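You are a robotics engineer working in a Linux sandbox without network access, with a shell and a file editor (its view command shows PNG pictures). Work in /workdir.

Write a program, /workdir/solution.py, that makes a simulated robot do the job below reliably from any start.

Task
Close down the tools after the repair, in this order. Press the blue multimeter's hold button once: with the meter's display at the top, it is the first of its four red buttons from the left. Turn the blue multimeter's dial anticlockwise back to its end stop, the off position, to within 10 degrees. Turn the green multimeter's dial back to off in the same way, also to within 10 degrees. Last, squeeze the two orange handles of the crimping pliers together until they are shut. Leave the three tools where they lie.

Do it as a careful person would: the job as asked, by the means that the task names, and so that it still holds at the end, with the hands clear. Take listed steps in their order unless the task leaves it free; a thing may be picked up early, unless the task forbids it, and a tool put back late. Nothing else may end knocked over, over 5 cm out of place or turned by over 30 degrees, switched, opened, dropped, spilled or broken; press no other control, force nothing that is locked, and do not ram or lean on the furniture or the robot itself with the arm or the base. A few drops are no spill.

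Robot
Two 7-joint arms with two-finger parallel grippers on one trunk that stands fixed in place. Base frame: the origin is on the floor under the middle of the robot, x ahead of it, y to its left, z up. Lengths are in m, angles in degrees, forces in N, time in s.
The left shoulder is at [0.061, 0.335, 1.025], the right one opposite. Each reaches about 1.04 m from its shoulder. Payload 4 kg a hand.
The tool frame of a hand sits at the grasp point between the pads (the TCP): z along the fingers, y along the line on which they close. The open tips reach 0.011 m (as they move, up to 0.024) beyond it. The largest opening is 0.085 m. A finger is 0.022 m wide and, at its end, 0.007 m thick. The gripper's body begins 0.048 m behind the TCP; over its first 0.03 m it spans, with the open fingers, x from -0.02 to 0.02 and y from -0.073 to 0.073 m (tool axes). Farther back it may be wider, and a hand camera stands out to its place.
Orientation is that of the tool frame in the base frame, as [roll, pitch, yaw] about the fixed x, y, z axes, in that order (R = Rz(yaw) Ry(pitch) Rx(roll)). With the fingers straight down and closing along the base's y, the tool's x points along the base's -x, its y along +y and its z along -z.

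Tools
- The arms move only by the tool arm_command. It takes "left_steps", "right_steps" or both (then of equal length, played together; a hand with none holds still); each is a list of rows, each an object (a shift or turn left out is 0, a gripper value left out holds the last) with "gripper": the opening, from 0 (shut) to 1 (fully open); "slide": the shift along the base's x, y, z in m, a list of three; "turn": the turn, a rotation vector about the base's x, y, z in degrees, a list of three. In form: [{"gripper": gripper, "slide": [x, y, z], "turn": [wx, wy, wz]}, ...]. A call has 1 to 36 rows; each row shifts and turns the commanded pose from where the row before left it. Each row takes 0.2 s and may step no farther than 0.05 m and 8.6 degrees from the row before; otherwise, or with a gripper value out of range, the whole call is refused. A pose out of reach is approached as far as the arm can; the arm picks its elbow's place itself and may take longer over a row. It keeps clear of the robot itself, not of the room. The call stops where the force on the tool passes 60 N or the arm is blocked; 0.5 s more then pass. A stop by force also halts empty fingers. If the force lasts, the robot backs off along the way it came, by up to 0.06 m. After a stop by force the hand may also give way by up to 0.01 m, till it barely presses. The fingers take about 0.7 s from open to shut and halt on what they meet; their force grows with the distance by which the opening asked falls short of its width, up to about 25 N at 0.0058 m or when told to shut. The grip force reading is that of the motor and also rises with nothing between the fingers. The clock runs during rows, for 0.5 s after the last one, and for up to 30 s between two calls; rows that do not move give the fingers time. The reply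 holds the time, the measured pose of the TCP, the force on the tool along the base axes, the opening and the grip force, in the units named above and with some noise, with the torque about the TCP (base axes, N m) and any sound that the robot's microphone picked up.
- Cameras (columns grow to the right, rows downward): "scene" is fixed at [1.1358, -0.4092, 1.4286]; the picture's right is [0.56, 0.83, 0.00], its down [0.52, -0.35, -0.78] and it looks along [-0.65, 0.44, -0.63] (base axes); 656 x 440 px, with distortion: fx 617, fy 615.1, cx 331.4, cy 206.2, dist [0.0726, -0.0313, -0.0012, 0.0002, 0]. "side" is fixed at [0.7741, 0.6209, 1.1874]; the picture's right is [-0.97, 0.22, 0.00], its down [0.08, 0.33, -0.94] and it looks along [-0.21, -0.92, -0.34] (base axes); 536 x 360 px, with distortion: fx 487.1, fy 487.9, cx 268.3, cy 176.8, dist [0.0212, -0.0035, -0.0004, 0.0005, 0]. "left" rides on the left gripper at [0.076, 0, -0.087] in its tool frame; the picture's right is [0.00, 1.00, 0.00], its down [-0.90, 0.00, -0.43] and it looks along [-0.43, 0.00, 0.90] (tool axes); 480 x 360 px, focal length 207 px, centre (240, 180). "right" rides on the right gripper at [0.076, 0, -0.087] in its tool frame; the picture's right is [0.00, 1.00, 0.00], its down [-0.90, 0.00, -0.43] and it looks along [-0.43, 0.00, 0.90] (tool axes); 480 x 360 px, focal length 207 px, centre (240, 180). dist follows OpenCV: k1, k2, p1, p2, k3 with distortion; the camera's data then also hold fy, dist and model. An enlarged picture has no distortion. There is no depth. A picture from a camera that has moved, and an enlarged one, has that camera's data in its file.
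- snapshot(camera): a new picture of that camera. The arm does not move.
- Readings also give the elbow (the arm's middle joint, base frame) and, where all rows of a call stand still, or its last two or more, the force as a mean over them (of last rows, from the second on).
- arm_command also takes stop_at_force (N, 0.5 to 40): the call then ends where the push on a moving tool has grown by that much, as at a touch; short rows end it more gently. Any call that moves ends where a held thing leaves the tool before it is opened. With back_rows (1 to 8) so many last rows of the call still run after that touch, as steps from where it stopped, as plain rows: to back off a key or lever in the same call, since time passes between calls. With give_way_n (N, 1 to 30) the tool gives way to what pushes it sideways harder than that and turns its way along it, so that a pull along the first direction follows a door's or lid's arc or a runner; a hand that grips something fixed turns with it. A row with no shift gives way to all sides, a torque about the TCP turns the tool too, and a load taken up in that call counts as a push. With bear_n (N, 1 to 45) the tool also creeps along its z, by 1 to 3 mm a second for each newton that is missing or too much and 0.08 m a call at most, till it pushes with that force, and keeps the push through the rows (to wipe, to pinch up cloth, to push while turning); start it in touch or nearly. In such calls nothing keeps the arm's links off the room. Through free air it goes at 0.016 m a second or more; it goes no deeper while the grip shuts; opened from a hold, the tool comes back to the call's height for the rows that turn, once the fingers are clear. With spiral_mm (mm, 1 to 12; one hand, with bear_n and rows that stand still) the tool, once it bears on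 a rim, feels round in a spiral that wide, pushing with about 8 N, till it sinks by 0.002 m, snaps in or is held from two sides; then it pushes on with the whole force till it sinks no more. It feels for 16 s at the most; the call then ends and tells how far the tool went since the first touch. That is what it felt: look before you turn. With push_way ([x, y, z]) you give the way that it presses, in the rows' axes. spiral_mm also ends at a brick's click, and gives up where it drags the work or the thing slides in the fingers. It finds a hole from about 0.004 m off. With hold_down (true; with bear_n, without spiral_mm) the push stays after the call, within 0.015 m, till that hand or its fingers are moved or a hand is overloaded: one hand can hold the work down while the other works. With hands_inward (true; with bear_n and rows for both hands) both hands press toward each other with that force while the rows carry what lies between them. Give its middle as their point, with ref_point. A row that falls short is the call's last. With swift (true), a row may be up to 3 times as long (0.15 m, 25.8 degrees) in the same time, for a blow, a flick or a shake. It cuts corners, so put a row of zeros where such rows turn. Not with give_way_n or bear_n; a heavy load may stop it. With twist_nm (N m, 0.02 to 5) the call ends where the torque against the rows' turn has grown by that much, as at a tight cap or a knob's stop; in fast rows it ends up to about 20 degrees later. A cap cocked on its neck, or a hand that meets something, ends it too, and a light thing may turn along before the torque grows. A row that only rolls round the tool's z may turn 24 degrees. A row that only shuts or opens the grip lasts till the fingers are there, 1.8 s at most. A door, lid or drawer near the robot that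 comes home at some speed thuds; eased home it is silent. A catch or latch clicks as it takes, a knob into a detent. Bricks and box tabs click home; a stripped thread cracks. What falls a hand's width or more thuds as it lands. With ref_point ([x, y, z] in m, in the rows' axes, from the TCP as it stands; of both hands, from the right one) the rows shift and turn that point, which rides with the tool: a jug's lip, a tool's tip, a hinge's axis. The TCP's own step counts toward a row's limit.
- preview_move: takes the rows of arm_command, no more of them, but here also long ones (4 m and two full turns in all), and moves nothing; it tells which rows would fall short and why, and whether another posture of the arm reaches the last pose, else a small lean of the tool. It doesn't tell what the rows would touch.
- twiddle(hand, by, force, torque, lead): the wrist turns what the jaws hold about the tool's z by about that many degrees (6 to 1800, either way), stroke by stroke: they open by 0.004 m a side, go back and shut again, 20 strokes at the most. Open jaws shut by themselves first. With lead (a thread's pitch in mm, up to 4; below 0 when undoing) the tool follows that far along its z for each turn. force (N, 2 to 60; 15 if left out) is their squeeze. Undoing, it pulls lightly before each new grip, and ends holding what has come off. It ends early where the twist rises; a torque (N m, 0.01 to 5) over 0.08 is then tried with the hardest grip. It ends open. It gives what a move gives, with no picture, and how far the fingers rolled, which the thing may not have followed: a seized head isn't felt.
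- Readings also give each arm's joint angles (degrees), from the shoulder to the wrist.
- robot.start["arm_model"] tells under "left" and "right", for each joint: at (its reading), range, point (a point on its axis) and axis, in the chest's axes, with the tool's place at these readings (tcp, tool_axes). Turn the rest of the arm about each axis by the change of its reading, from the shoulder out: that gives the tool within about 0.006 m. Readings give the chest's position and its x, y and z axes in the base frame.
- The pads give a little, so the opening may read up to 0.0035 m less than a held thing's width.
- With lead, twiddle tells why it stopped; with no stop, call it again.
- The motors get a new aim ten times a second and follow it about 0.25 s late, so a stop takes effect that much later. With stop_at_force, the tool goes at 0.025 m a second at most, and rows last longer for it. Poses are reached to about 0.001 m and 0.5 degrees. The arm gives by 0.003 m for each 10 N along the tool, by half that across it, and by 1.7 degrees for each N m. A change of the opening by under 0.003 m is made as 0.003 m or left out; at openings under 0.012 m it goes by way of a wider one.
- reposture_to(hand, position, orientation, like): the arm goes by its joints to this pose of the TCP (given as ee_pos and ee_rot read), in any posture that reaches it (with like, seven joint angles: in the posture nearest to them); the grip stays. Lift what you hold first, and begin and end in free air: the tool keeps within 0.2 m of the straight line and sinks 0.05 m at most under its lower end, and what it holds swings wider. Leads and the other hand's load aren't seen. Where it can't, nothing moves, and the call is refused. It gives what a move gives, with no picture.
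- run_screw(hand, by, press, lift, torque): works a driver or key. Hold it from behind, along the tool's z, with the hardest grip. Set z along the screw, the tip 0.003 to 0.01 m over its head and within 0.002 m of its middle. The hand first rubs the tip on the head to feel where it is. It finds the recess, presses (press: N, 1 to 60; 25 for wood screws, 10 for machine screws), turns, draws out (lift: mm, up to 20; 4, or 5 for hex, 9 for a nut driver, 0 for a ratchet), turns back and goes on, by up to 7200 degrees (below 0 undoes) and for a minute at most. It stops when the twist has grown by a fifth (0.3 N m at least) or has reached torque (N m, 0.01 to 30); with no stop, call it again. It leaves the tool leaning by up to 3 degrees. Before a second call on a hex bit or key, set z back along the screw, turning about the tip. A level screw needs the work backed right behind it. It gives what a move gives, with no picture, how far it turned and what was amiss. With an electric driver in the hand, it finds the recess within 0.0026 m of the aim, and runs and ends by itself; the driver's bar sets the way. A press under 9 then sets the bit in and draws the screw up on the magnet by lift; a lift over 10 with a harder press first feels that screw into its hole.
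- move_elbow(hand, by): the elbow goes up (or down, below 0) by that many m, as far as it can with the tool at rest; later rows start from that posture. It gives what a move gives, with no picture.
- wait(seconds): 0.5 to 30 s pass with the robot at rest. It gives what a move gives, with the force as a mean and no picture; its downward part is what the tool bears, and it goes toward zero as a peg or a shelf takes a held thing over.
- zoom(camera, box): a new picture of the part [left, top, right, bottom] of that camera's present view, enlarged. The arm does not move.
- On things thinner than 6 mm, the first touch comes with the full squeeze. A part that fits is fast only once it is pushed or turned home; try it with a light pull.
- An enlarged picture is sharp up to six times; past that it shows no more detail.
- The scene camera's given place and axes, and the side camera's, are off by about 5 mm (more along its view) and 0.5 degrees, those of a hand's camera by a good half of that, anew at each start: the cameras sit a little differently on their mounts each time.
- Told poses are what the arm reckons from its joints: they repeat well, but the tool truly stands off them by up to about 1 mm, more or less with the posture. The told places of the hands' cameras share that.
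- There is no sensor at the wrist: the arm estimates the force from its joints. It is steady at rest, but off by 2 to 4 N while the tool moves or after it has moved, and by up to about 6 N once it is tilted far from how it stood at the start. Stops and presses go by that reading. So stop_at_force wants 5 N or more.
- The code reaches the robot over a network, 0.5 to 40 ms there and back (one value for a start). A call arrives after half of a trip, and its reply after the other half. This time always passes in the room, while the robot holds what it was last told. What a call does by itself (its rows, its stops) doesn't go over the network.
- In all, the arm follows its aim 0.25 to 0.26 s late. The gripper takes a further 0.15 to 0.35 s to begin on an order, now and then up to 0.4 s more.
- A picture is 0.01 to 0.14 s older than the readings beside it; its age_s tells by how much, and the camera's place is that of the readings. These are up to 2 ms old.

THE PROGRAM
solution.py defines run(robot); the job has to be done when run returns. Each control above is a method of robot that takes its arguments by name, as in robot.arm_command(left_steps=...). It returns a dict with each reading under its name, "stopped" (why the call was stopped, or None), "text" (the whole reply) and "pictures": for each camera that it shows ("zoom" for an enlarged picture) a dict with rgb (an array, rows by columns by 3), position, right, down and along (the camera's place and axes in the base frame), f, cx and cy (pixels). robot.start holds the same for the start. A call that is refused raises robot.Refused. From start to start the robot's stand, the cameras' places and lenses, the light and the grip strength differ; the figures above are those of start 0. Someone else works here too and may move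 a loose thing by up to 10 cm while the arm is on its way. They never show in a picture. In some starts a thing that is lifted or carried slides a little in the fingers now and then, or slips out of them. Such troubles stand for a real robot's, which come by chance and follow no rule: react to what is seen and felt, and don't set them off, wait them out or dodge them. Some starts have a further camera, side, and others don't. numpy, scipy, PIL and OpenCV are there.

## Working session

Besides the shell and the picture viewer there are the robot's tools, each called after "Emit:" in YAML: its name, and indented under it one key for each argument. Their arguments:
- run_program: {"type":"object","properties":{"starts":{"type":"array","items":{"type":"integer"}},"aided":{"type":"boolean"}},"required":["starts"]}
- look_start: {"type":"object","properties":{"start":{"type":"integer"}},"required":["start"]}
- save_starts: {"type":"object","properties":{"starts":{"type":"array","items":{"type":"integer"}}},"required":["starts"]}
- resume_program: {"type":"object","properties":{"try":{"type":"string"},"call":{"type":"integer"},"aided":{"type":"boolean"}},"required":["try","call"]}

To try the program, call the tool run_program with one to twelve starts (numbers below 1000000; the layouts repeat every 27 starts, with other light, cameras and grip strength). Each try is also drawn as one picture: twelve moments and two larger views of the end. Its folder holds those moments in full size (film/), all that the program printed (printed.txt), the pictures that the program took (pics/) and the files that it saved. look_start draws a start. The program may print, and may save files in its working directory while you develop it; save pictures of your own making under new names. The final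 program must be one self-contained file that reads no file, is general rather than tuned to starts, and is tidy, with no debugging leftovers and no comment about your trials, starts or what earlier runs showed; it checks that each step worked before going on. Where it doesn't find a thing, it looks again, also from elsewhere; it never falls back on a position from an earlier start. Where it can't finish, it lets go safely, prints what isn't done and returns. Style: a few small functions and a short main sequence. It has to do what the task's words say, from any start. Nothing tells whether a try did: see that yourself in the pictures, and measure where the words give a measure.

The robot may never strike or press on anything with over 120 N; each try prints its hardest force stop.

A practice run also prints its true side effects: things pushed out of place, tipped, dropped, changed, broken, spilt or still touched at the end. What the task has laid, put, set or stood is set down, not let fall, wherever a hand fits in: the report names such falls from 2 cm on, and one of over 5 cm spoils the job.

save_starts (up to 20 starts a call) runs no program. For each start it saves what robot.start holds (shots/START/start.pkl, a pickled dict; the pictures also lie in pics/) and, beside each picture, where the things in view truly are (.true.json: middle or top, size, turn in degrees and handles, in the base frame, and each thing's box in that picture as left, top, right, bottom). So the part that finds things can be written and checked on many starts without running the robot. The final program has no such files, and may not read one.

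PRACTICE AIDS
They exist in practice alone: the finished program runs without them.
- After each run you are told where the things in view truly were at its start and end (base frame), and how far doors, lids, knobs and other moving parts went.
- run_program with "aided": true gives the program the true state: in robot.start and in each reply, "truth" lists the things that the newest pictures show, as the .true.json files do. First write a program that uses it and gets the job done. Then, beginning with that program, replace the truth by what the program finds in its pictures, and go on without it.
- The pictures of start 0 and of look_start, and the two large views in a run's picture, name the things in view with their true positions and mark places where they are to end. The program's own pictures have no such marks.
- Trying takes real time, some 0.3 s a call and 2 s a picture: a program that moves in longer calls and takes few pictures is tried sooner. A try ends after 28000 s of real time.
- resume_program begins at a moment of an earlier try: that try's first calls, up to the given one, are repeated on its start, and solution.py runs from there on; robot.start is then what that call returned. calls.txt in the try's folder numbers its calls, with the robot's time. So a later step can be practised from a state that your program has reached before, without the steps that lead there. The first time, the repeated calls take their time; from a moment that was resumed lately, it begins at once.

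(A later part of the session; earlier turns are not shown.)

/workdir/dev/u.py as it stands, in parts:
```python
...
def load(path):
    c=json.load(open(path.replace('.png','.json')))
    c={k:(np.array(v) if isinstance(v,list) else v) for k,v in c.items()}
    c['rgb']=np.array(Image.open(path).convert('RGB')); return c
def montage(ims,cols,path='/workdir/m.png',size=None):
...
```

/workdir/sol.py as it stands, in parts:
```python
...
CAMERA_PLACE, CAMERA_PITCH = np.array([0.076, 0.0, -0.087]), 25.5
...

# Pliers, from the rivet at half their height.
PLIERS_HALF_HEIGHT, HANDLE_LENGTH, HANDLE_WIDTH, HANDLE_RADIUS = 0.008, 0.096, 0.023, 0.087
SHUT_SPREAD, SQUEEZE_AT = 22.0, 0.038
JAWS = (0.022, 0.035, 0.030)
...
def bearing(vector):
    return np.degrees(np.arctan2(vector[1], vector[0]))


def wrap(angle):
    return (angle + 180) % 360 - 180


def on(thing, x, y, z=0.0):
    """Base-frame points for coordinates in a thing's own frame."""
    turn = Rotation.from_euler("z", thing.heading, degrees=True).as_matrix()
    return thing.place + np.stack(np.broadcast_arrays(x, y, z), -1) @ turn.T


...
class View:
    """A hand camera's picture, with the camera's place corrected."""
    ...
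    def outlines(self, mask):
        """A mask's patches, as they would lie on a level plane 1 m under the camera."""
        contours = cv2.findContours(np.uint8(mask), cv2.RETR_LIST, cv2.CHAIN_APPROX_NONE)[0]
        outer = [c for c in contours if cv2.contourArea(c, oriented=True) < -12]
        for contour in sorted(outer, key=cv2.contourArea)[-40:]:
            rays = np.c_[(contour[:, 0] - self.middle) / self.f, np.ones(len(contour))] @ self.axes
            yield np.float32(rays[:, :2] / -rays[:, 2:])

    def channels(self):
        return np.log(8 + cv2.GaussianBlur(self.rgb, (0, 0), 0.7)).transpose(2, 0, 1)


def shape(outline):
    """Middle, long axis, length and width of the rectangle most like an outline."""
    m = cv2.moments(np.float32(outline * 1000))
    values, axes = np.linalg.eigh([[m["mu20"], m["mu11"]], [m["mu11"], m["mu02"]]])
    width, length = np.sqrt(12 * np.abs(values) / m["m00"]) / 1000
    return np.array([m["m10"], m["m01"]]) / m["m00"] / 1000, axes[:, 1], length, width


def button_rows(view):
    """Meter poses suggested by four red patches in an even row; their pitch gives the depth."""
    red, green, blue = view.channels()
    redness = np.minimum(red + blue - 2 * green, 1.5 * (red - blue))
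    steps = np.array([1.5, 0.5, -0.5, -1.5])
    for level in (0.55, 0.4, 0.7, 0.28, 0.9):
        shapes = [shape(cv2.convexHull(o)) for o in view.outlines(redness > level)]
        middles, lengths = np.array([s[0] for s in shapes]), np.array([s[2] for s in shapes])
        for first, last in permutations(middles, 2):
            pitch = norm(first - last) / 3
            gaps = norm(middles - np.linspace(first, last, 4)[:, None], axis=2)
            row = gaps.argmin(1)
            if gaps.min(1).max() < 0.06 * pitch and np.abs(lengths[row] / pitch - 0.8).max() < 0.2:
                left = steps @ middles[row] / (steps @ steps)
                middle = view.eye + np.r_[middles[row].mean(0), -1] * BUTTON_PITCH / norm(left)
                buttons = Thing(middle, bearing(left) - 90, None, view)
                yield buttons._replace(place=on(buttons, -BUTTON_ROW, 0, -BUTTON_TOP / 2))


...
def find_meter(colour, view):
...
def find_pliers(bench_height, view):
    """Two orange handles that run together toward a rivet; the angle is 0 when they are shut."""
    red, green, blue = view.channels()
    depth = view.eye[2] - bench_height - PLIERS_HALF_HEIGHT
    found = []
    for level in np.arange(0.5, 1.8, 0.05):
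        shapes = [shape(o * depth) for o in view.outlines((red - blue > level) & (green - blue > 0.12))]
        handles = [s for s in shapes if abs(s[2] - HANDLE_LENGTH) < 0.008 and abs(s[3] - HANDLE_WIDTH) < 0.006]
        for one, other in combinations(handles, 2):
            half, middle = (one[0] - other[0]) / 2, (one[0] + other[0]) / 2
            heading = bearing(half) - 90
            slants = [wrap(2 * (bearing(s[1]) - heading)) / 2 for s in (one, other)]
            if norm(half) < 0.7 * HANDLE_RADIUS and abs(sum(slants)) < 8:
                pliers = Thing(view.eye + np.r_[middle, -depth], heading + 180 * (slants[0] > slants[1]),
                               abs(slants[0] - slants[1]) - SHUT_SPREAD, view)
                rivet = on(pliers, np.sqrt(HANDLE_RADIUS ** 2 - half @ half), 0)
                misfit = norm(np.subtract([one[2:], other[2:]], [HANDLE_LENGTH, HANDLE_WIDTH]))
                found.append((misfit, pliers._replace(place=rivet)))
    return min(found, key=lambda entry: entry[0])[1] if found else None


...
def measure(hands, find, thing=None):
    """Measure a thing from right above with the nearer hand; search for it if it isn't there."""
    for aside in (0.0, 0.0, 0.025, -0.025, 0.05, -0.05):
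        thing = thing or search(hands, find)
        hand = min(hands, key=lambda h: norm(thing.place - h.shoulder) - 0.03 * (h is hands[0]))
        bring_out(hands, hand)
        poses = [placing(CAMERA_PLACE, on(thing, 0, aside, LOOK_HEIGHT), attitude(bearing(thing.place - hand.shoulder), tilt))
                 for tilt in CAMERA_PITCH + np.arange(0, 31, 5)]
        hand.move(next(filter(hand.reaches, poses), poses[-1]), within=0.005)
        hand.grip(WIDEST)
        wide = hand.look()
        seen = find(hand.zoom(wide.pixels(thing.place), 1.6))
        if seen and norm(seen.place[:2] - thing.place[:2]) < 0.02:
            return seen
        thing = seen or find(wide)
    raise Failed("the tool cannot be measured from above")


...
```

View /workdir/m.png

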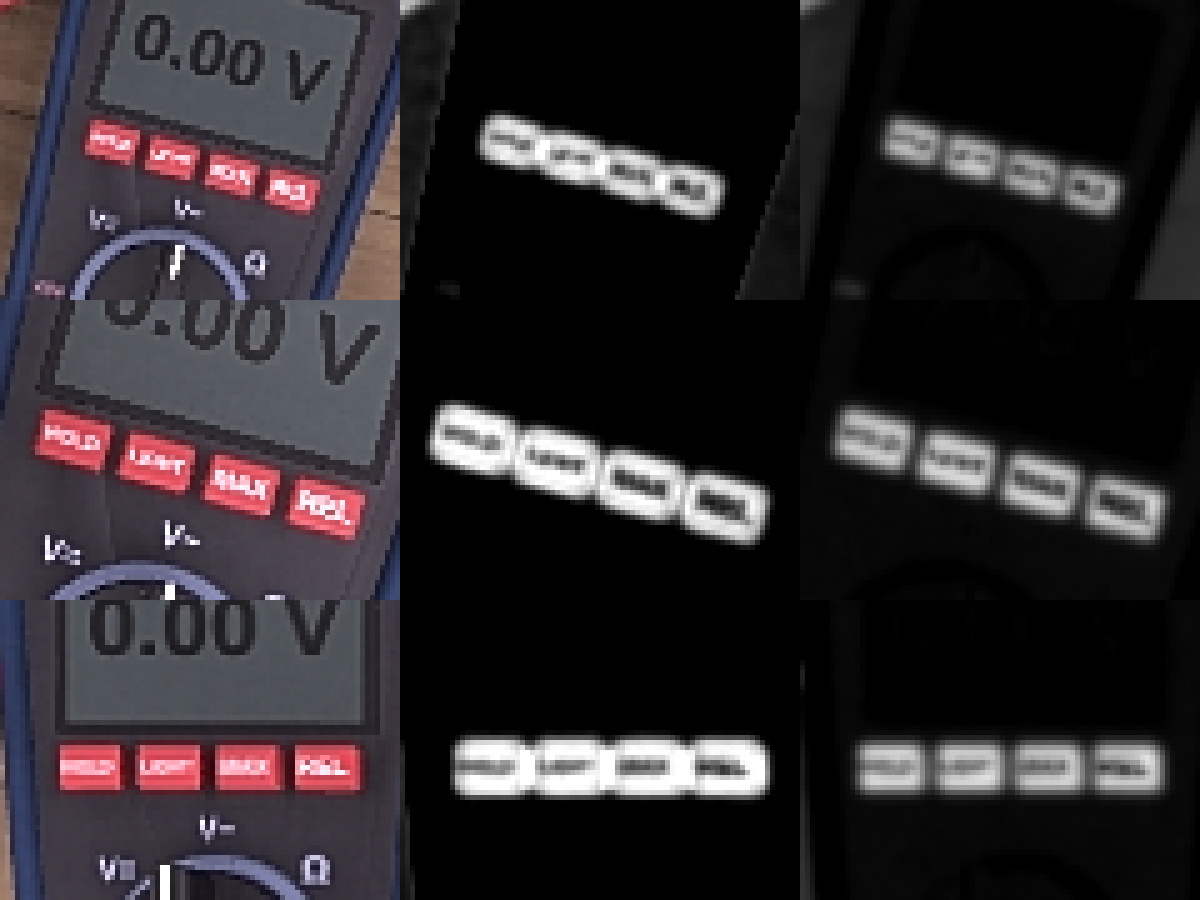

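```bash
cd /workdir && python3 - <<'E'
s=open('sol.py').read()
s=s.replace("return np.log(8 + cv2.GaussianBlur(self.rgb, (0, 0), 0.7)).transpose(2, 0, 1)","return cv2.GaussianBlur(self.rgb, (0, 0), 0.6).transpose(2, 0, 1)")
s=s.replace("for level in (0.55, 0.4, 0.7, 0.28, 0.9):","for level in (85, 65, 105, 48, 125, 34):")
s=s.replace("""    red, green, blue = view.channels()
    depth""","""    red, green, blue = np.log(8 + view.channels())
    depth""")
s=s.replace("0.008, 0.096, 0.023, 0.087","0.008, 0.096, 0.0248, 0.087").replace("SQUEEZE_AT = 22.0","SQUEEZE_AT = 19.0")
open('sol.py','w').write(s)
E
cat > dev/t3.py <<'E'
import sys; sys.path[:0]=['/workdir','/workdir/dev']
from u import *
from sol import *
import time
P=pickle.load(open('runs/003_start0/pics.pkl','rb')); Q=pickle.load(open('runs/005_start0/pics.pkl','rb'))
f=lambda t: t and (np.round(t.place,4).tolist(),round(float(wrap(t.heading)),1),round(float(t.angle),1))
for n,c in [(k,P[k]) for k in('top','top_blue','top_dial','low','low_dial','pl','pl_z')]+[(k,Q[k]) for k in('before','after2','pl5','pl6')]:
    v=View(c,np.zeros(3)); t=time.time()
    print(n,f(find_meter('blue',v)),f(find_meter('green',v)),f(find_pliers(0.8,v)),round(time.time()-t,2))
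E
python3 dev/t3.py; cat sol.py dev/shim.py > solution.py
```

```text
top ([0.7976, -0.0695, 0.8338], -0.1, 89.4) ([0.8177, 0.1091, 0.8377], -0.7, 135.2) None 0.05
top_blue ([0.7974, -0.0691, 0.8339], -0.3, 90.1) None None 0.08
top_dial ([0.7978, -0.0696, 0.8312], 0.3, 88.7) None None 0.04
low ([0.7971, -0.0694, 0.8342], -0.4, 89.9) ([0.8177, 0.11, 0.8358], -0.3, 136.9) None 0.04
low_dial ([0.7971, -0.0693, 0.834], -0.4, 90.2) None None 0.05
pl ([0.7975, -0.0706, 0.8377], -0.3, 91.6) None ([0.7676, -0.2904, 0.808], -78.3, 24.3) 0.05
pl_z None None ([0.7679, -0.2901, 0.808], -78.1, 24.3) 0.02
before ([0.7998, -0.0706, 0.8399], -0.5, 87.9) ([0.8206, 0.1081, 0.8396], -0.1, 134.8) None 0.04
after2 ([0.8004, -0.0717, 0.8387], -0.5, 87.7) ([0.8196, 0.1088, 0.8365], -0.1, -0.4) None 0.03
pl5 ([0.7977, -0.07, 0.8358], 0.1, 91.1) None ([0.77, -0.2948, 0.808], -77.6, -0.1) 0.05
pl6 None None ([0.7699, -0.2948, 0.808], -77.8, -0.1) 0.03
```

Emit:
run_program:
  starts: [0,1,2]
  aided: true

```text
start 0: the program ran to its end; ended at 254 s after 189 calls; force stops 0; side effects: none; picture: runs/015_start0/film.png
truly, at the start (base frame, m): blue multimeter hold button middle [0.843, -0.045, 0.84], slid to -0.0 (shut 0.0, open 0.002); blue multimeter dial middle [0.8, -0.07, 0.843], turned to 90.0 degrees (shut 0.0, open 180.0); green multimeter dial middle [0.82, 0.11, 0.843], turned to 135.0 degrees (shut 0.0, open 180.0); crimping pliers handle middle [0.726, -0.238, 0.808], turned to 24.0 degrees (shut 0.0, open 28.0); black bench probe middle [0.715, 0.039, 0.83], turned -138.0 degrees; black lead plug middle [0.751, 0.11, 0.842], turned -90.0 degrees; red lead plug middle [0.751, 0.088, 0.842], turned -90.0 degrees; crimping pliers middle [0.783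, -0.252, 0.808], turned -90.0 degrees; red bench probe middle [0.775, 0.051, 0.806], turned 175.0 degrees; black bench lead middle [0.806, 0.155, 0.831]
truly, at the end (base frame, m): blue multimeter hold button middle [0.844, -0.044, 0.84], slid to -0.0 (shut 0.0, open 0.002); blue multimeter dial middle [0.802, -0.069, 0.843], turned to 0.0 degrees (shut 0.0, open 180.0); green multimeter dial middle [0.819, 0.107, 0.843], turned to 1.1 degrees (shut 0.0, open 180.0); crimping pliers handle middle [0.743, -0.231, 0.808], turned to -0.0 degrees (shut 0.0, open 28.0); crimping pliers middle [0.78, -0.252, 0.808], turned -78.0 degrees; black lead plug middle [0.75, 0.105, 0.842], turned -89.0 degrees; black bench lead middle [0.807, 0.152, 0.831]; red lead plug middle [0.751, 0.083, 0.842], turned -89.0 degrees; relay middle [0.91, -0.35, 0.82], turned -40.0 degrees; blue ring lug middle [0.891, -0.476, 0.803], turned -85.0 degrees; black bench probe middle [0.718, 0.036, 0.827], turned -142.0 degrees; green multimeter hold button middle [0.862, 0.133, 0.84], slid to -0.0 (shut 0.0, open 0.002)
truly, parts that move: blue multimeter hold button slides from 0 (shut) to 2 (open) mm: -0 at the start, -0 to 1.5 on the way, -0 at the end; blue multimeter dial turns from 0 (shut) to 180 (open) degrees: 90 at the start, -0 to 90.1 on the way, 0 at the end; green multimeter dial turns from 0 (shut) to 180 (open) degrees: 135 at the start, 1.1 to 135.5 on the way, 1.1 at the end; crimping pliers handle turns from 0 (shut) to 28 (open) degrees: 24 at the start, -0 to 24 on the way, -0 at the end; green multimeter hold button slides from 0 (shut) to 2 (open) mm: -0 at the start, -0 to -0 on the way, -0 at the end; blue multimeter light button slides from 0 (shut) to 2 (open) mm: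 -0 at the start, -0 to -0 on the way, -0 at the end; blue multimeter max button slides from 0 (shut) to 2 (open) mm: -0 at the start, -0 to -0 on the way, -0 at the end; blue multimeter rel button slides from 0 (shut) to 2 (open) mm: -0 at the start, -0 to -0 on the way, -0 at the end
Done: press the hold button
Done: turn the blue meter off
Done: turn the green meter off
Done: shut the pliers

start 1: the program ran to its end; ended at 188 s after 140 calls; force stops 0; side effects: none; picture: runs/015_start1/film.png
truly, at the start (base frame, m): blue multimeter hold button middle [0.843, 0.055, 0.84], slid to -0.0 (shut 0.0, open 0.002); blue multimeter dial middle [0.8, 0.03, 0.843], turned to 90.0 degrees (shut 0.0, open 180.0); green multimeter dial middle [0.82, 0.21, 0.843], turned to 135.0 degrees (shut 0.0, open 180.0); crimping pliers handle middle [0.726, -0.138, 0.808], turned to 24.0 degrees (shut 0.0, open 28.0); black bench probe middle [0.715, 0.139, 0.83], turned -138.0 degrees; red lead plug middle [0.751, 0.188, 0.842], turned -90.0 degrees; black lead plug middle [0.751, 0.21, 0.842], turned -90.0 degrees
truly, at the end (base frame, m): blue multimeter hold button middle [0.843, 0.055, 0.84], slid to -0.0 (shut 0.0, open 0.002); blue multimeter dial middle [0.8, 0.029, 0.843], turned to 0.8 degrees (shut 0.0, open 180.0); green multimeter dial middle [0.819, 0.208, 0.843], turned to 1.0 degrees (shut 0.0, open 180.0); crimping pliers handle middle [0.741, -0.133, 0.808], turned to -0.0 degrees (shut 0.0, open 28.0); black lead plug middle [0.75, 0.206, 0.842], turned -89.0 degrees; red lead plug middle [0.75, 0.184, 0.842], turned -89.0 degrees; black bench lead middle [0.807, 0.253, 0.831]; black bench probe middle [0.718, 0.137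, 0.827], turned -141.0 degrees; green multimeter hold button middle [0.862, 0.233, 0.84], slid to -0.0 (shut 0.0, open 0.002); green multimeter middle [0.836, 0.208, 0.819], turned -89.0 degrees; green multimeter light button middle [0.862, 0.217, 0.84], slid to -0.0 (shut 0.0, open 0.002); red bench probe middle [0.775, 0.151, 0.806], turned 175.0 degrees; green multimeter max button middle [0.863, 0.2, 0.84], slid to -0.0 (shut 0.0, open 0.002); blue ring lug middle [0.891, -0.376, 0.803], turned -85.0 degrees; crimping pliers middle [0.778, -0.153, 0.808], turned -77.0 degrees; green multimeter rel button middle [0.863, 0.183, 0.84], slid to -0.0 (shut 0.0, open 0.002)
truly, parts that move: blue multimeter hold button slides from 0 (shut) to 2 (open) mm: -0 at the start, -0 to 1.5 on the way, -0 at the end; blue multimeter dial turns from 0 (shut) to 180 (open) degrees: 90 at the start, 0.8 to 90 on the way, 0.8 at the end; green multimeter dial turns from 0 (shut) to 180 (open) degrees: 135 at the start, 1 to 135.1 on the way, 1 at the end; crimping pliers handle turns from 0 (shut) to 28 (open) degrees: 24 at the start, -0 to 24 on the way, -0 at the end; right bench drawer slides from 0 (shut) to 320 (open) mm: 0 at the start, 0 to 0 on the way, 0 at the end; green multimeter hold button slides from 0 (shut) to 2 (open) mm: -0 at the start, -0 to -0 on the way, -0 at the end; green multimeter light button slides from 0 (shut) to 2 (open) mm: -0 at the start, -0 to -0 on the way, -0 at the end; green multimeter max button slides from 0 (shut) to 2 (open) mm: -0 at the start, -0 to -0 on the way, -0 at the end
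Done: press the hold button
Done: turn the blue meter off
Done: turn the green meter off
Done: shut the pliers

start 2: the program ran to its end; ended at 192 s after 140 calls; force stops 0; side effects: none; picture: runs/015_start2/film.png
truly, at the start (base frame, m): blue multimeter hold button middle [0.843, 0.005, 0.84], slid to -0.0 (shut 0.0, open 0.002); blue multimeter dial middle [0.8, -0.02, 0.843], turned to 90.0 degrees (shut 0.0, open 180.0); green multimeter dial middle [0.82, 0.16, 0.843], turned to 135.0 degrees (shut 0.0, open 180.0); crimping pliers handle middle [0.726, -0.188, 0.808], turned to 24.0 degrees (shut 0.0, open 28.0); black bench probe middle [0.715, 0.089, 0.83], turned -138.0 degrees; red lead plug middle [0.751, 0.138, 0.842], turned -90.0 degrees; black lead plug middle [0.751, 0.16, 0.842], turned -90.0 degrees; red bench probe middle [0.775, 0.101, 0.806], turned 175.0 degrees
truly, at the end (base frame, m): blue multimeter hold button middle [0.844, 0.006, 0.84], slid to -0.0 (shut 0.0, open 0.002); blue multimeter dial middle [0.801, -0.02, 0.843], turned to 0.5 degrees (shut 0.0, open 180.0); green multimeter dial middle [0.82, 0.16, 0.843], turned to 0.5 degrees (shut 0.0, open 180.0); crimping pliers handle middle [0.74, -0.183, 0.808], turned to -0.0 degrees (shut 0.0, open 28.0); black lead plug middle [0.75, 0.16, 0.842], turned -90.0 degrees; red lead plug middle [0.75, 0.138, 0.842], turned -90.0 degrees; black bench lead middle [0.806, 0.205, 0.831]; crimping pliers middle [0.777, -0.204, 0.808], turned -78.0 degrees; black bench probe middle [0.715, 0.088, 0.83], turned -138.0 degrees; green multimeter hold button middle [0.863, 0.185, 0.84], slid to -0.0 (shut 0.0, open 0.002); blue ring lug middle [0.891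, -0.426, 0.803], turned -85.0 degrees; green multimeter light button middle [0.863, 0.168, 0.84], slid to -0.0 (shut 0.0, open 0.002); green multimeter middle [0.837, 0.16, 0.819], turned -90.0 degrees; relay middle [0.91, -0.3, 0.82], turned -40.0 degrees; green multimeter max button middle [0.863, 0.152, 0.84], slid to -0.0 (shut 0.0, open 0.002); red bench probe middle [0.775, 0.101, 0.806], turned 176.0 degrees
truly, parts that move: blue multimeter hold button slides from 0 (shut) to 2 (open) mm: -0 at the start, -0 to 1.5 on the way, -0 at the end; blue multimeter dial turns from 0 (shut) to 180 (open) degrees: 90 at the start, 0.5 to 90 on the way, 0.5 at the end; green multimeter dial turns from 0 (shut) to 180 (open) degrees: 135 at the start, 0.5 to 135 on the way, 0.5 at the end; crimping pliers handle turns from 0 (shut) to 28 (open) degrees: 24 at the start, -0 to 24 on the way, -0 at the end; green multimeter hold button slides from 0 (shut) to 2 (open) mm: -0 at the start, -0 to -0 on the way, -0 at the end; green multimeter light button slides from 0 (shut) to 2 (open) mm: -0 at the start, -0 to -0 on the way, -0 at the end; green multimeter max button slides from 0 (shut) to 2 (open) mm: -0 at the start, -0 to -0 on the way, -0 at the end; blue multimeter light button slides from 0 (shut) to 2 (open) mm: -0 at the start, -0 to -0 on the way, -0 at the end
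Done: press the hold button
Done: turn the blue meter off
Done: turn the green meter off
Done: shut the pliers
```

```bash
cd /workdir && grep -v '^    ' runs/015_start0/log.txt; echo; grep -v '^    ' runs/015_start1/log.txt; echo; grep -v '^    ' runs/015_start2/log.txt
```

```text
camera_error -> [ 0.     -0.0024 -0.0028] 0.6762
camera_error -> [-0.0012  0.     -0.0012] 0.5574
search -> Thing([0.799, -0.0688, 0.838], h=-0.8, a=89.4)
measure -> Thing([0.7993, -0.0686, 0.8374], h=-0.5, a=90.2)
first_in_reach -> Pose([0.8411, -0.0437, 0.8676], [16.9, -27.0, -7.6])
likeness -> 0.8005
approach -> True
measure -> Thing([0.7997, -0.0689, 0.8366], h=-0.4, a=89.9)
likeness -> 0.1754
plan_stroke -> Pose([0.7954, -0.0689, 0.87], [0.0, -23.0, -0.3]) 0.008 66.444
likeness -> 0.9192
approach -> True
measure -> Thing([0.8005, -0.0691, 0.8375], h=0.1, a=24.3)
plan_stroke -> Pose([0.7991, -0.0685, 0.8663], [0.0, -23.0, -24.2]) 0.039 24.2828
likeness -> 0.9371
approach -> True
measure -> Thing([0.8012, -0.0678, 0.837], h=0.1, a=-0.4)
search -> Thing([0.8199, 0.1097, 0.8385], h=-0.3, a=135.7)
measure -> Thing([0.8201, 0.1094, 0.8399], h=-0.2, a=135.3)
plan_stroke -> Pose([0.8162, 0.1134, 0.8732], [0.0, -26.0, -45.5]) 0.008 79.5815
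likeness -> 0.9606
approach -> True
measure -> Thing([0.8198, 0.1075, 0.8398], h=0.8, a=56.7)
plan_stroke -> Pose([0.8189, 0.1089, 0.8687], [0.0, -23.0, -56.0]) 0.039 56.7388
likeness -> 0.9562
approach -> True
measure -> Thing([0.8194, 0.1066, 0.8405], h=1.2, a=0.8)
search -> Thing([0.7706, -0.296, 0.807], h=-78.6, a=23.3)
search -> Thing([0.768, -0.2919, 0.807], h=-78.8, a=23.7)
search -> Thing([0.7679, -0.2923, 0.807], h=-79.0, a=23.9)
search -> Thing([0.7679, -0.2922, 0.807], h=-79.0, a=24.0)
measure -> Thing([0.7746, -0.2894, 0.807], h=-76.0, a=20.7)
first_in_reach -> Pose([0.7654, -0.2526, 0.8122], [0.0, 0.0, -76.0])
likeness -> 0.5298
approach -> True
search -> Thing([0.7697, -0.2917, 0.807], h=-78.5, a=22.8)
search -> Thing([0.7694, -0.2919, 0.807], h=-78.9, a=23.0)
search -> Thing([0.7695, -0.2922, 0.807], h=-78.6, a=22.9)
measure -> Thing([0.7759, -0.2892, 0.807], h=-76.0, a=19.6)
first_in_reach -> Pose([0.7667, -0.2524, 0.8122], [0.0, 0.0, -76.0])
likeness -> 0.5599
approach -> True
search -> Thing([0.7722, -0.2941, 0.807], h=-80.0, a=0.7)
search -> Thing([0.772, -0.2937, 0.807], h=-80.3, a=0.9)
measure -> Thing([0.7754, -0.2897, 0.807], h=-78.3, a=-1.0)

camera_error -> [-0.0008  0.0022  0.0006] 0.641
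camera_error -> [-0.0022 -0.0006  0.0022] 0.5809
search -> Thing([0.799, 0.0297, 0.8431], h=-0.6, a=90.6)
measure -> Thing([0.8005, 0.03, 0.8398], h=-0.1, a=89.9)
first_in_reach -> Pose([0.8421, 0.055, 0.87], [16.9, -27.0, -1.4])
likeness -> 0.788
approach -> True
measure -> Thing([0.8006, 0.0299, 0.8396], h=-0.0, a=90.0)
likeness -> 0.1917
plan_stroke -> Pose([0.7908, 0.0299, 0.8726], [0.0, -35.0, -0.0]) 0.008 74.3338
likeness -> 0.9138
approach -> True
measure -> Thing([0.8004, 0.0291, 0.8395], h=1.1, a=16.3)
plan_stroke -> Pose([0.7951, 0.0305, 0.8683], [0.0, -32.0, -15.2]) 0.039 16.281
likeness -> 0.9313
approach -> True
measure -> Thing([0.8005, 0.0289, 0.8394], h=1.2, a=0.4)
search -> Thing([0.8217, 0.21, 0.839], h=0.1, a=137.1)
measure -> Thing([0.8198, 0.2096, 0.8386], h=-0.2, a=135.1)
plan_stroke -> Pose([0.8178, 0.2117, 0.8719], [0.0, -20.0, -45.3]) 0.008 87.4398
likeness -> 0.9504
approach -> True
measure -> Thing([0.8197, 0.2084, 0.8393], h=0.4, a=44.7)
plan_stroke -> Pose([0.8195, 0.2086, 0.868], [0.0, -20.0, -44.4]) 0.039 44.7336
likeness -> 0.9381
approach -> True
measure -> Thing([0.8193, 0.207, 0.8386], h=0.7, a=0.2)
search -> Thing([0.7726, -0.1941, 0.8094], h=-76.8, a=22.4)
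search -> Thing([0.7712, -0.1922, 0.8094], h=-78.4, a=24.4)
search -> Thing([0.7711, -0.1922, 0.8094], h=-78.5, a=24.5)
search -> Thing([0.7707, -0.1927, 0.8094], h=-78.7, a=24.1)
measure -> Thing([0.7722, -0.1903, 0.8094], h=-77.4, a=23.0)
first_in_reach -> Pose([0.7634, -0.1534, 0.8172], [3.0, -0.1, -77.4])
likeness -> 0.5535
approach -> True
measure -> Thing([0.7763, -0.1932, 0.8094], h=-76.5, a=-1.0)

camera_error -> [ 0.0004 -0.0016 -0.003 ] 0.6294
camera_error -> [0.0028 0.0004 0.0006] 0.5084
search -> Thing([0.8002, -0.0202, 0.8389], h=-0.2, a=89.7)
measure -> Thing([0.8001, -0.02, 0.8385], h=-0.1, a=89.7)
first_in_reach -> Pose([0.8418, 0.0051, 0.8687], [16.9, -27.0, -4.5])
likeness -> 0.7914
approach -> True
measure -> Thing([0.8002, -0.0196, 0.8388], h=-0.1, a=89.8)
likeness -> 0.1916
plan_stroke -> Pose([0.7932, -0.0197, 0.8721], [0.0, -29.0, 0.1]) 0.008 70.2488
likeness -> 0.9233
approach -> True
measure -> Thing([0.8012, -0.0196, 0.8383], h=0.8, a=20.2)
plan_stroke -> Pose([0.7985, -0.0186, 0.8672], [0.0, -26.0, -19.4]) 0.039 20.1876
likeness -> 0.9229
approach -> True
measure -> Thing([0.801, -0.0194, 0.8384], h=0.8, a=0.2)
search -> Thing([0.819, 0.158, 0.8414], h=-1.0, a=133.8)
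measure -> Thing([0.8202, 0.16, 0.8381], h=0.0, a=135.0)
plan_stroke -> Pose([0.8182, 0.162, 0.8714], [0.0, -20.0, -45.0]) 0.008 75.4419
likeness -> 0.947
approach -> True
measure -> Thing([0.8195, 0.1603, 0.8388], h=-0.1, a=59.4)
plan_stroke -> Pose([0.8193, 0.1606, 0.8675], [-0.0, -20.0, -59.5]) 0.039 59.4112
likeness -> 0.9533
approach -> True
measure -> Thing([0.8198, 0.16, 0.8382], h=0.1, a=-0.1)
search -> Thing([0.7731, -0.244, 0.8084], h=-77.4, a=22.6)
search -> Thing([0.77, -0.2432, 0.8084], h=-78.6, a=23.8)
search -> Thing([0.7696, -0.2428, 0.8084], h=-78.5, a=23.8)
search -> Thing([0.7703, -0.2432, 0.8084], h=-78.3, a=23.7)
measure -> Thing([0.7726, -0.2403, 0.8084], h=-77.2, a=22.4)
first_in_reach -> Pose([0.764, -0.2032, 0.8145], [1.0, -0.1, -77.2])
likeness -> 0.6104
approach -> True
measure -> Thing([0.7771, -0.2439, 0.8084], h=-75.5, a=-2.0)
```

View /workdir/runs/015_start0/film.png

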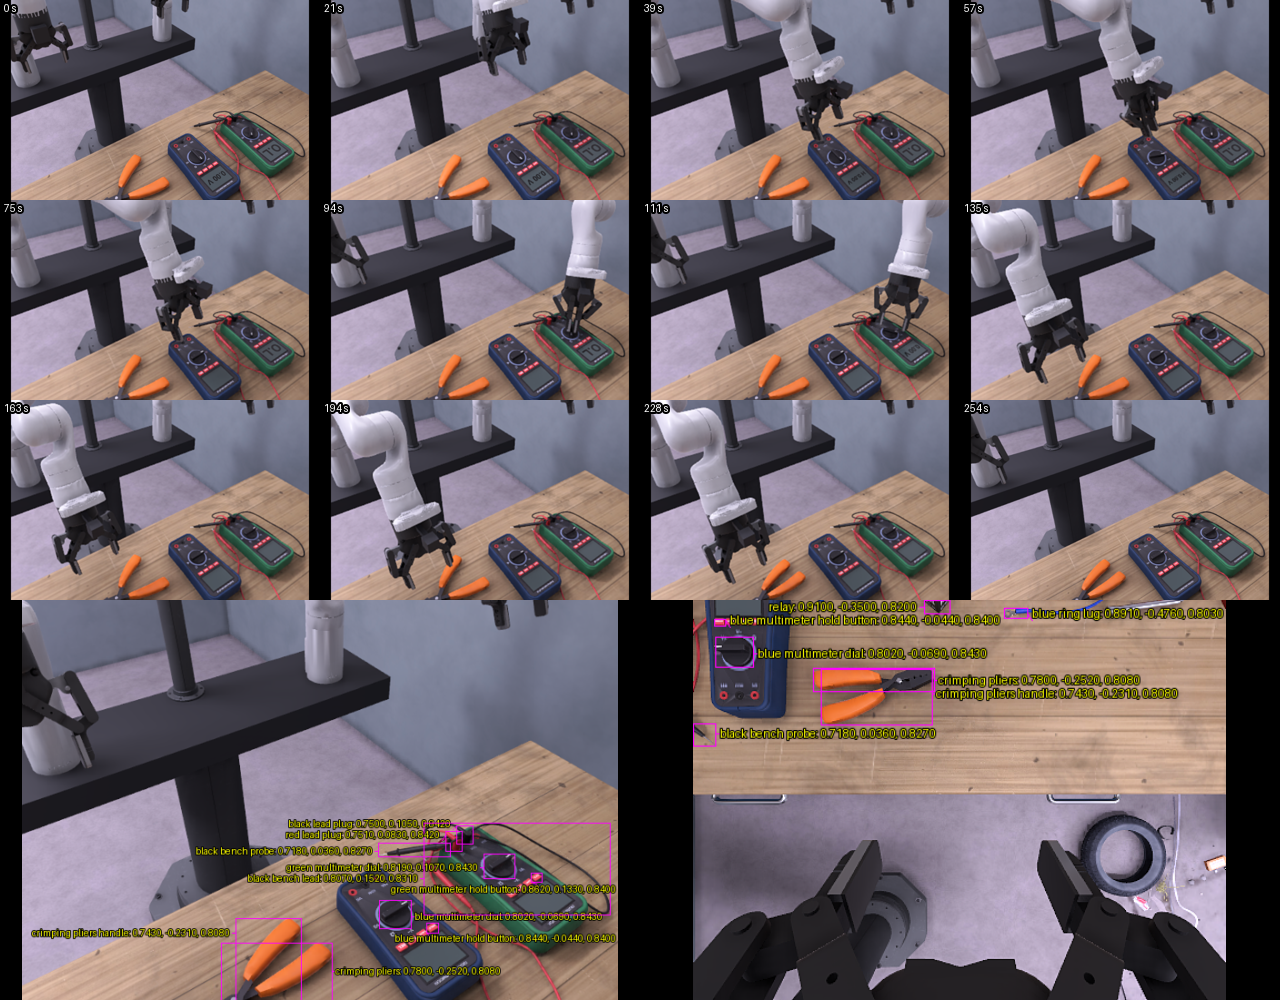

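```bash
cd /workdir && ls runs/015_start0/pics | grep png | tr '\n' ' '; awk '/0.7654, -0.2526/{f=1} f{print; n++} n>24{exit}' runs/015_start0/log.txt | cut -c1-260
```

```text
000_left.png 000_right.png 000_scene.png 000_side.png 005_right.png 006_zoom.png 011_left.png 012_zoom.png 016_right.png 019_right.png 020_zoom.png 024_right.png 032_right.png 033_zoom.png 036_right.png 047_right.png 048_zoom.png 052_right.png 062_right.png 063_zoom.png 067_right.png 072_left.png 073_zoom.png 077_left.png 088_left.png 089_zoom.png 093_left.png 102_left.png 103_zoom.png 108_left.png 113_right.png 114_zoom.png 118_right.png 122_right.png 123_zoom.png 127_right.png 131_right.png 132_zoom.png 136_right.png 140_right.png 141_zoom.png 145_right.png 150_right.png 151_zoom.png 156_right.png 159_right.png 160_zoom.png 164_right.png 168_right.png 169_zoom.png 173_right.png 177_right.png 178_zoom.png 181_right.png 196_right.png 197_zoom.png 201_right.png 204_right.png 205_zoom.png 209_right.png 210_zoom.png 214_right.png 217_right.png 218_zoom.png first_in_reach -> Pose([0.7654, -0.2526, 0.8122], [0.0, 0.0, -76.0])
    right g/approach/grip 3 t=165.7 Pose([0.7126, -0.299, 0.9058], [-0.2, -25.4, 3.4]) F [-1.3, -1.5, 0.2] w 0.085 q46 [84.9, 26.6, 33.9, -19.6]    
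    right approach/move/travel 13 t=168.9 Pose([0.766, -0.2517, 0.8329], [-0.1, -0.1, -75.9]) F [-1.5, 0.2, 0.4] w 0.085 q46 [23.3, 3.5, 86.1, -83.0]    
    right approach/move/travel 2 t=169.8 Pose([0.7647, -0.2529, 0.8348], [0.0, -0.1, -75.8]) F [-0.8, -0.2, 0.2] w 0.085 q46 [24.0, 3.6, 85.8, -82.9]    
likeness -> 0.5298
approach -> True
    right lower/move/travel 9 t=172.1 Pose([0.7655, -0.2534, 0.82], [0.0, 0.1, -76.1]) F [-2.9, 0.0, -0.8] w 0.085 q46 [25.3, 3.3, 83.9, -83.0]  stopped in row 8 (right hand): the force on the tool changed by as much as was asked; the commanded pose now lies o
    right measure/move/travel 13 t=175.3 Pose([0.7445, -0.2912, 0.9062], [0.1, -25.5, 3.5]) F [-0.4, -0.4, 0.7] w 0.085 q46 [77.4, 22.1, 37.0, -15.3]    
    right g/measure/grip 3 t=176.4 Pose([0.7445, -0.291, 0.9059], [0.1, -25.4, 3.4]) F [-0.3, -0.3, 0.7] w 0.085 q46 [77.3, 22.0, 37.0, -15.3]    
    right station/move/travel 4 t=177.9 Pose([0.6937, -0.2912, 0.9955], [0.1, -35.3, 0.0]) F [-1.2, 1.4, 0.6] w 0.085 q46 [93.3, 23.0, 26.9, -23.3]    
    right station/move/travel 10 t=180.4 Pose([0.6659, -0.0032, 1.025], [-0.1, -25.2, 0.0]) F [-0.5, -0.3, 0.0] w 0.085 q46 [59.1, 25.8, 63.1, -45.0]    [0.0, 1.1, 23.0]
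    right g/search/grip 3 t=181.6 Pose([0.6657, -0.0032, 1.0248], [-0.1, -25.2, -0.1]) F [-0.7, -0.4, -0.1] w 0.085 q46 [59.2, 25.8, 63.0, -45.1]    [0.0, 1.1, 23.0]
search -> Thing([0.7697, -0.2917, 0.807], h=-78.5, a=22.8)
    right measure/move/travel 11 t=184.4 Pose([0.739, -0.2937, 0.9058], [0.2, -25.8, 3.4]) F [-1.1, 0.3, 2.2] w 0.085 q46 [79.2, 22.5, 35.6, -15.7]    
    right g/measure/grip 3 t=185.6 Pose([0.7389, -0.2932, 0.9062], [0.1, -25.8, 3.4]) F [-1.1, 0.1, 2.2] w 0.085 q46 [79.2, 22.5, 35.7, -15.8]    
    right station/move/travel 4 t=187.1 Pose([0.6889, -0.2929, 0.9946], [0.0, -34.9, 0.0]) F [-2.1, -0.8, 0.6] w 0.085 q46 [94.0, 23.1, 27.1, -23.2]    
    right station/move/travel 10 t=189.8 Pose([0.6657, -0.0042, 1.0246], [-0.1, -25.3, -0.1]) F [-0.3, -1.3, 0.7] w 0.085 q46 [59.4, 25.9, 62.9, -45.2]    [0.0, 1.1, 23.0]
    right g/search/grip 3 t=190.9 Pose([0.6656, -0.0044, 1.0248], [-0.1, -25.3, -0.1]) F [-0.4, -1.2, 0.7] w 0.085 q46 [59.4, 25.9, 62.9, -45.2]    [0.0, 1.1, 23.0]
search -> Thing([0.7694, -0.2919, 0.807], h=-78.9, a=23.0)
    right measure/move/travel 11 t=193.7 Pose([0.7623, -0.2898, 0.9057], [0.1, -25.6, 3.4]) F [-1.0, -0.9, 0.6] w 0.085 q46 [73.1, 24.4, 39.2, -16.2]    
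    right g/measure/grip 3 t=194.9 Pose([0.7622, -0.2896, 0.9058], [0.1, -25.7, 3.4]) F [-0.6, -0.8, 0.6] w 0.085 q46 [73.2, 24.4, 39.2, -16.3]    
    right station/move/travel 4 t=196.4 Pose([0.7127, -0.2891, 0.9958], [-0.1, -34.9, 0.1]) F [-0.4, -0.6, 0.7] w 0.085 q46 [88.9, 25.2, 29.7, -24.3]    
    right station/move/travel 10 t=199.1 Pose([0.6653, -0.0038, 1.0237], [0.1, -25.6, 0.0]) F [-1.5, 0.3, 0.8] w 0.085 q46 [60.2, 27.4, 62.3, -46.2]    [0.0, 1.1, 23.0]
    right g/search/grip 3 t=200.2 Pose([0.6654, -0.004, 1.0238], [0.1, -25.7, 0.0]) F [-1.4, 0.3, 0.7] w 0.085 q46 [60.3, 27.4, 62.2, -46.1]    [0.0, 1.1, 23.0]
search -> Thing([0.7695, -0.2922, 0.807], h=-78.6, a=22.9)
```

```bash
cd /workdir && cat > dev/show.py <<'E'
import sys; sys.path[:0]=['/workdir/dev']
from u import *
import glob
d=sys.argv[1]
fs=[sorted(glob.glob(f'{d}/pics/{int(n):03d}_*.png'))[0] for n in sys.argv[2:]]
montage([np.array(Image.open(f).convert('RGB')) for f in fs],3,size=(480,360))
E
python3 dev/show.py runs/015_start0 122 123 151 156 177 181; grep 'stopped in' runs/015_start0/log.txt | cut -c100-600
```

```text
, -0.8] w 0.085 q46 [25.3, 3.3, 83.9, -83.0]  stopped in row 8 (right hand): the force on the tool changed by as much as was asked; the commanded pose now lies on the row's line, as far along as the tool got  
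```

View /workdir/m.png

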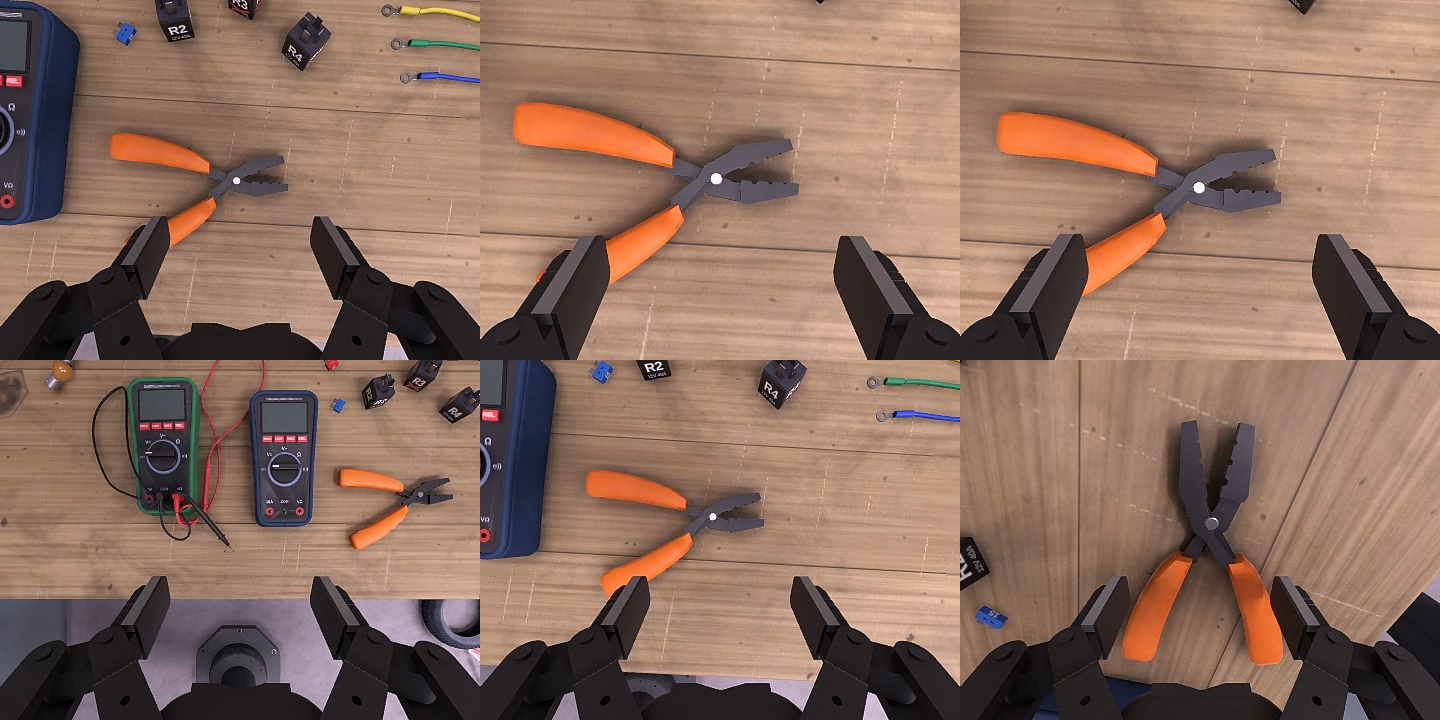

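```bash
cd /workdir && cat > dev/t4.py <<'E'
import sys; sys.path[:0]=['/workdir','/workdir/dev']
from u import *
from sol import *
import glob
def V(d,n,corr): return View(load(glob.glob(f'runs/{d}/pics/{n:03d}_*.png')[0]),np.array(corr))
c=[0,-0.0024,-0.0028]
ims=[]
for n in (177,178):
    v=V('015_start0',n,c); red,green,blue=np.log(8+v.channels()); depth=v.eye[2]-0.807
    for level in np.arange(0.6,1.4,0.1):
        sh=[shape(o*depth) for o in v.outlines((red-blue>level)&(green-blue>0.12))]
        print('  %.1f'%level,[(np.round(s[0]+v.eye[:2],4).tolist(),round(float(wrap(2*bearing(s[1]))/2),1),round(float(s[2]),4),round(float(s[3]),4)) for s in sh if .07<s[2]<.13 and s[3]<.04])
    ims+=[np.uint8(v.rgb),np.uint8(np.clip((red-blue)*150,0,255)),np.uint8(np.clip((np.exp(red)-np.exp(blue))*1.2,0,255))]
montage(ims,3)
E
python3 dev/t4.py
```

```text
  0.6 [([0.7185, -0.2231], -60.0, 0.1014, 0.0237), ([0.7947, -0.2046], 80.7, 0.1006, 0.0264)]
  0.7 [([0.7186, -0.2231], -59.9, 0.1011, 0.0229), ([0.7947, -0.2047], 80.8, 0.1, 0.0256)]
  0.8 [([0.7185, -0.223], -59.9, 0.1005, 0.0224), ([0.7947, -0.2046], 80.8, 0.0992, 0.0249)]
  0.9 [([0.7186, -0.2229], -60.0, 0.1002, 0.0219), ([0.7947, -0.2045], 80.9, 0.099, 0.0241)]
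  1.0 [([0.7186, -0.2227], -59.9, 0.0997, 0.021), ([0.7948, -0.2043], 80.9, 0.0983, 0.0234)]
  1.1 [([0.7192, -0.2232], -60.7, 0.0985, 0.0197), ([0.7949, -0.2039], 81.0, 0.0968, 0.0229)]
  1.2 [([0.7185, -0.2194], -59.4, 0.1005, 0.0173), ([0.7956, -0.2001], 81.2, 0.0893, 0.023)]
  1.3 [([0.7179, -0.2156], -58.4, 0.0998, 0.0131), ([0.7964, -0.1939], 80.9, 0.0906, 0.0254)]
  0.6 [([0.7187, -0.2231], -60.1, 0.1013, 0.023), ([0.7947, -0.2046], 80.7, 0.1002, 0.026)]
  0.7 [([0.7187, -0.223], -60.0, 0.1009, 0.0225), ([0.7948, -0.2046], 80.8, 0.0998, 0.0254)]
  0.8 [([0.7187, -0.223], -59.9, 0.1005, 0.0221), ([0.7949, -0.2045], 80.8, 0.0996, 0.0247)]
  0.9 [([0.7187, -0.2228], -60.0, 0.1002, 0.0216), ([0.7949, -0.2044], 80.8, 0.0991, 0.0242)]
  1.0 [([0.7192, -0.2232], -60.6, 0.0994, 0.0207), ([0.7948, -0.2043], 80.8, 0.0986, 0.0238)]
  1.1 [([0.7187, -0.2197], -59.5, 0.102, 0.0187), ([0.7949, -0.2041], 80.9, 0.0979, 0.0235)]
  1.2 [([0.7188, -0.2156], -58.6, 0.0991, 0.0126), ([0.7958, -0.1992], 81.7, 0.0874, 0.0241)]
  1.3 [([0.7208, -0.2165], -60.0, 0.0976, 0.0092), ([0.7965, -0.1948], 81.0, 0.0943, 0.0274)]
```

View /workdir/m.png

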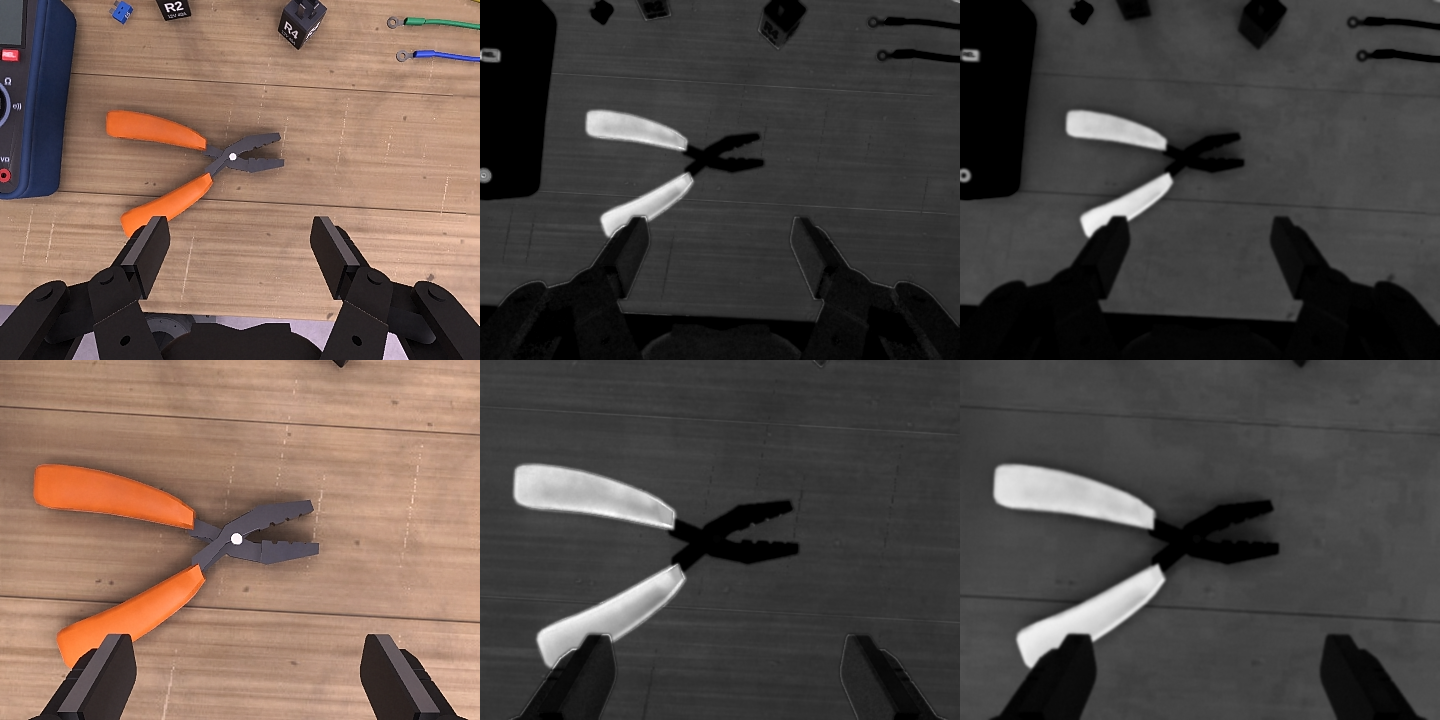

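```bash
cd /workdir && python3 - <<'E'
s=open('sol.py').read()
s=s.replace('''# Pliers, from the rivet at half their height.''','''# Pliers, from a point between the handles at half their height.''')
s=s.replace('''SHUT_SPREAD, SQUEEZE_AT = 19.0, 0.038
JAWS = (0.022, 0.035, 0.030)''','''SHUT_SPREAD, RIVET_AT, SQUEEZE_AT = 19.0, 0.075, 0.037
JAWS = (0.085, 0.040, 0.025)''')
s=s.replace('''rivet = on(pliers, np.sqrt(HANDLE_RADIUS ** 2 - half @ half), 0)''','''place = on(pliers, np.sqrt(HANDLE_RADIUS ** 2 - half @ half) - RIVET_AT, 0)''').replace("_replace(place=rivet)","_replace(place=place)")
s=s.replace("for tilt in CAMERA_PITCH + np.arange(0, 31, 5)]","for tilt in range(15, 56, 5)]")
open('sol.py','w').write(s)
E
cat >> dev/shim.py <<'E'
import pickle as _pk
_PAIRS=[]
_lk=likeness
def likeness(b,a,area,*r,**k):
    _PAIRS.append([(t.place,t.heading,t.angle,dict(vars(t.view),rgb=np.uint8(t.view.rgb))) for t in (b,a)]+[area])
    _pk.dump(_PAIRS,open('pairs.pkl','wb'))
    return _lk(b,a,area,*r,**k)
E
cat sol.py dev/shim.py > solution.py
cat > dev/brief.py <<'E'
import sys,glob,re
for d in sorted(glob.glob(f'/workdir/runs/{int(sys.argv[1]):03d}_*'),key=lambda s:int(s.split('start')[1])):
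    n=int(d.split('start')[1]); dy=[0,.1,.05][n%3]
    out=[]
    for l in open(d+'/log.txt'):
        if l.startswith('    '):
            if 'stopped' in l or 'blocked' in l or 'reach' in l: out.append('<<'+l.split()[1]+' '+l[l.find('q46'):].split(']',1)[1].strip()[:50]+'>>')
            elif 'push_button' in l: out.append('P:'+str(l.count('click')))
            continue
        k,v=l.strip().split(' -> ')
        x=[float(a) for a in re.findall(r'-?\d+\.?\d*(?:e-?\d+)?',v)]
        if k=='camera_error': out.append('c%.2f'%x[3])
        elif k=='search': out.append('S')
        elif k=='measure': out.append('M(%.1f %.1f %.1f a%.0f)'%(x[0]*1e3,(x[1]-dy)*1e3,x[2]*1e3-800,x[4]))
        elif k=='likeness': out.append('%.2f'%x[0])
        elif k=='approach' and v!='True': out.append('NOT-THERE')
    print(n,' '.join(out))
E
```

```text
(no output)
```

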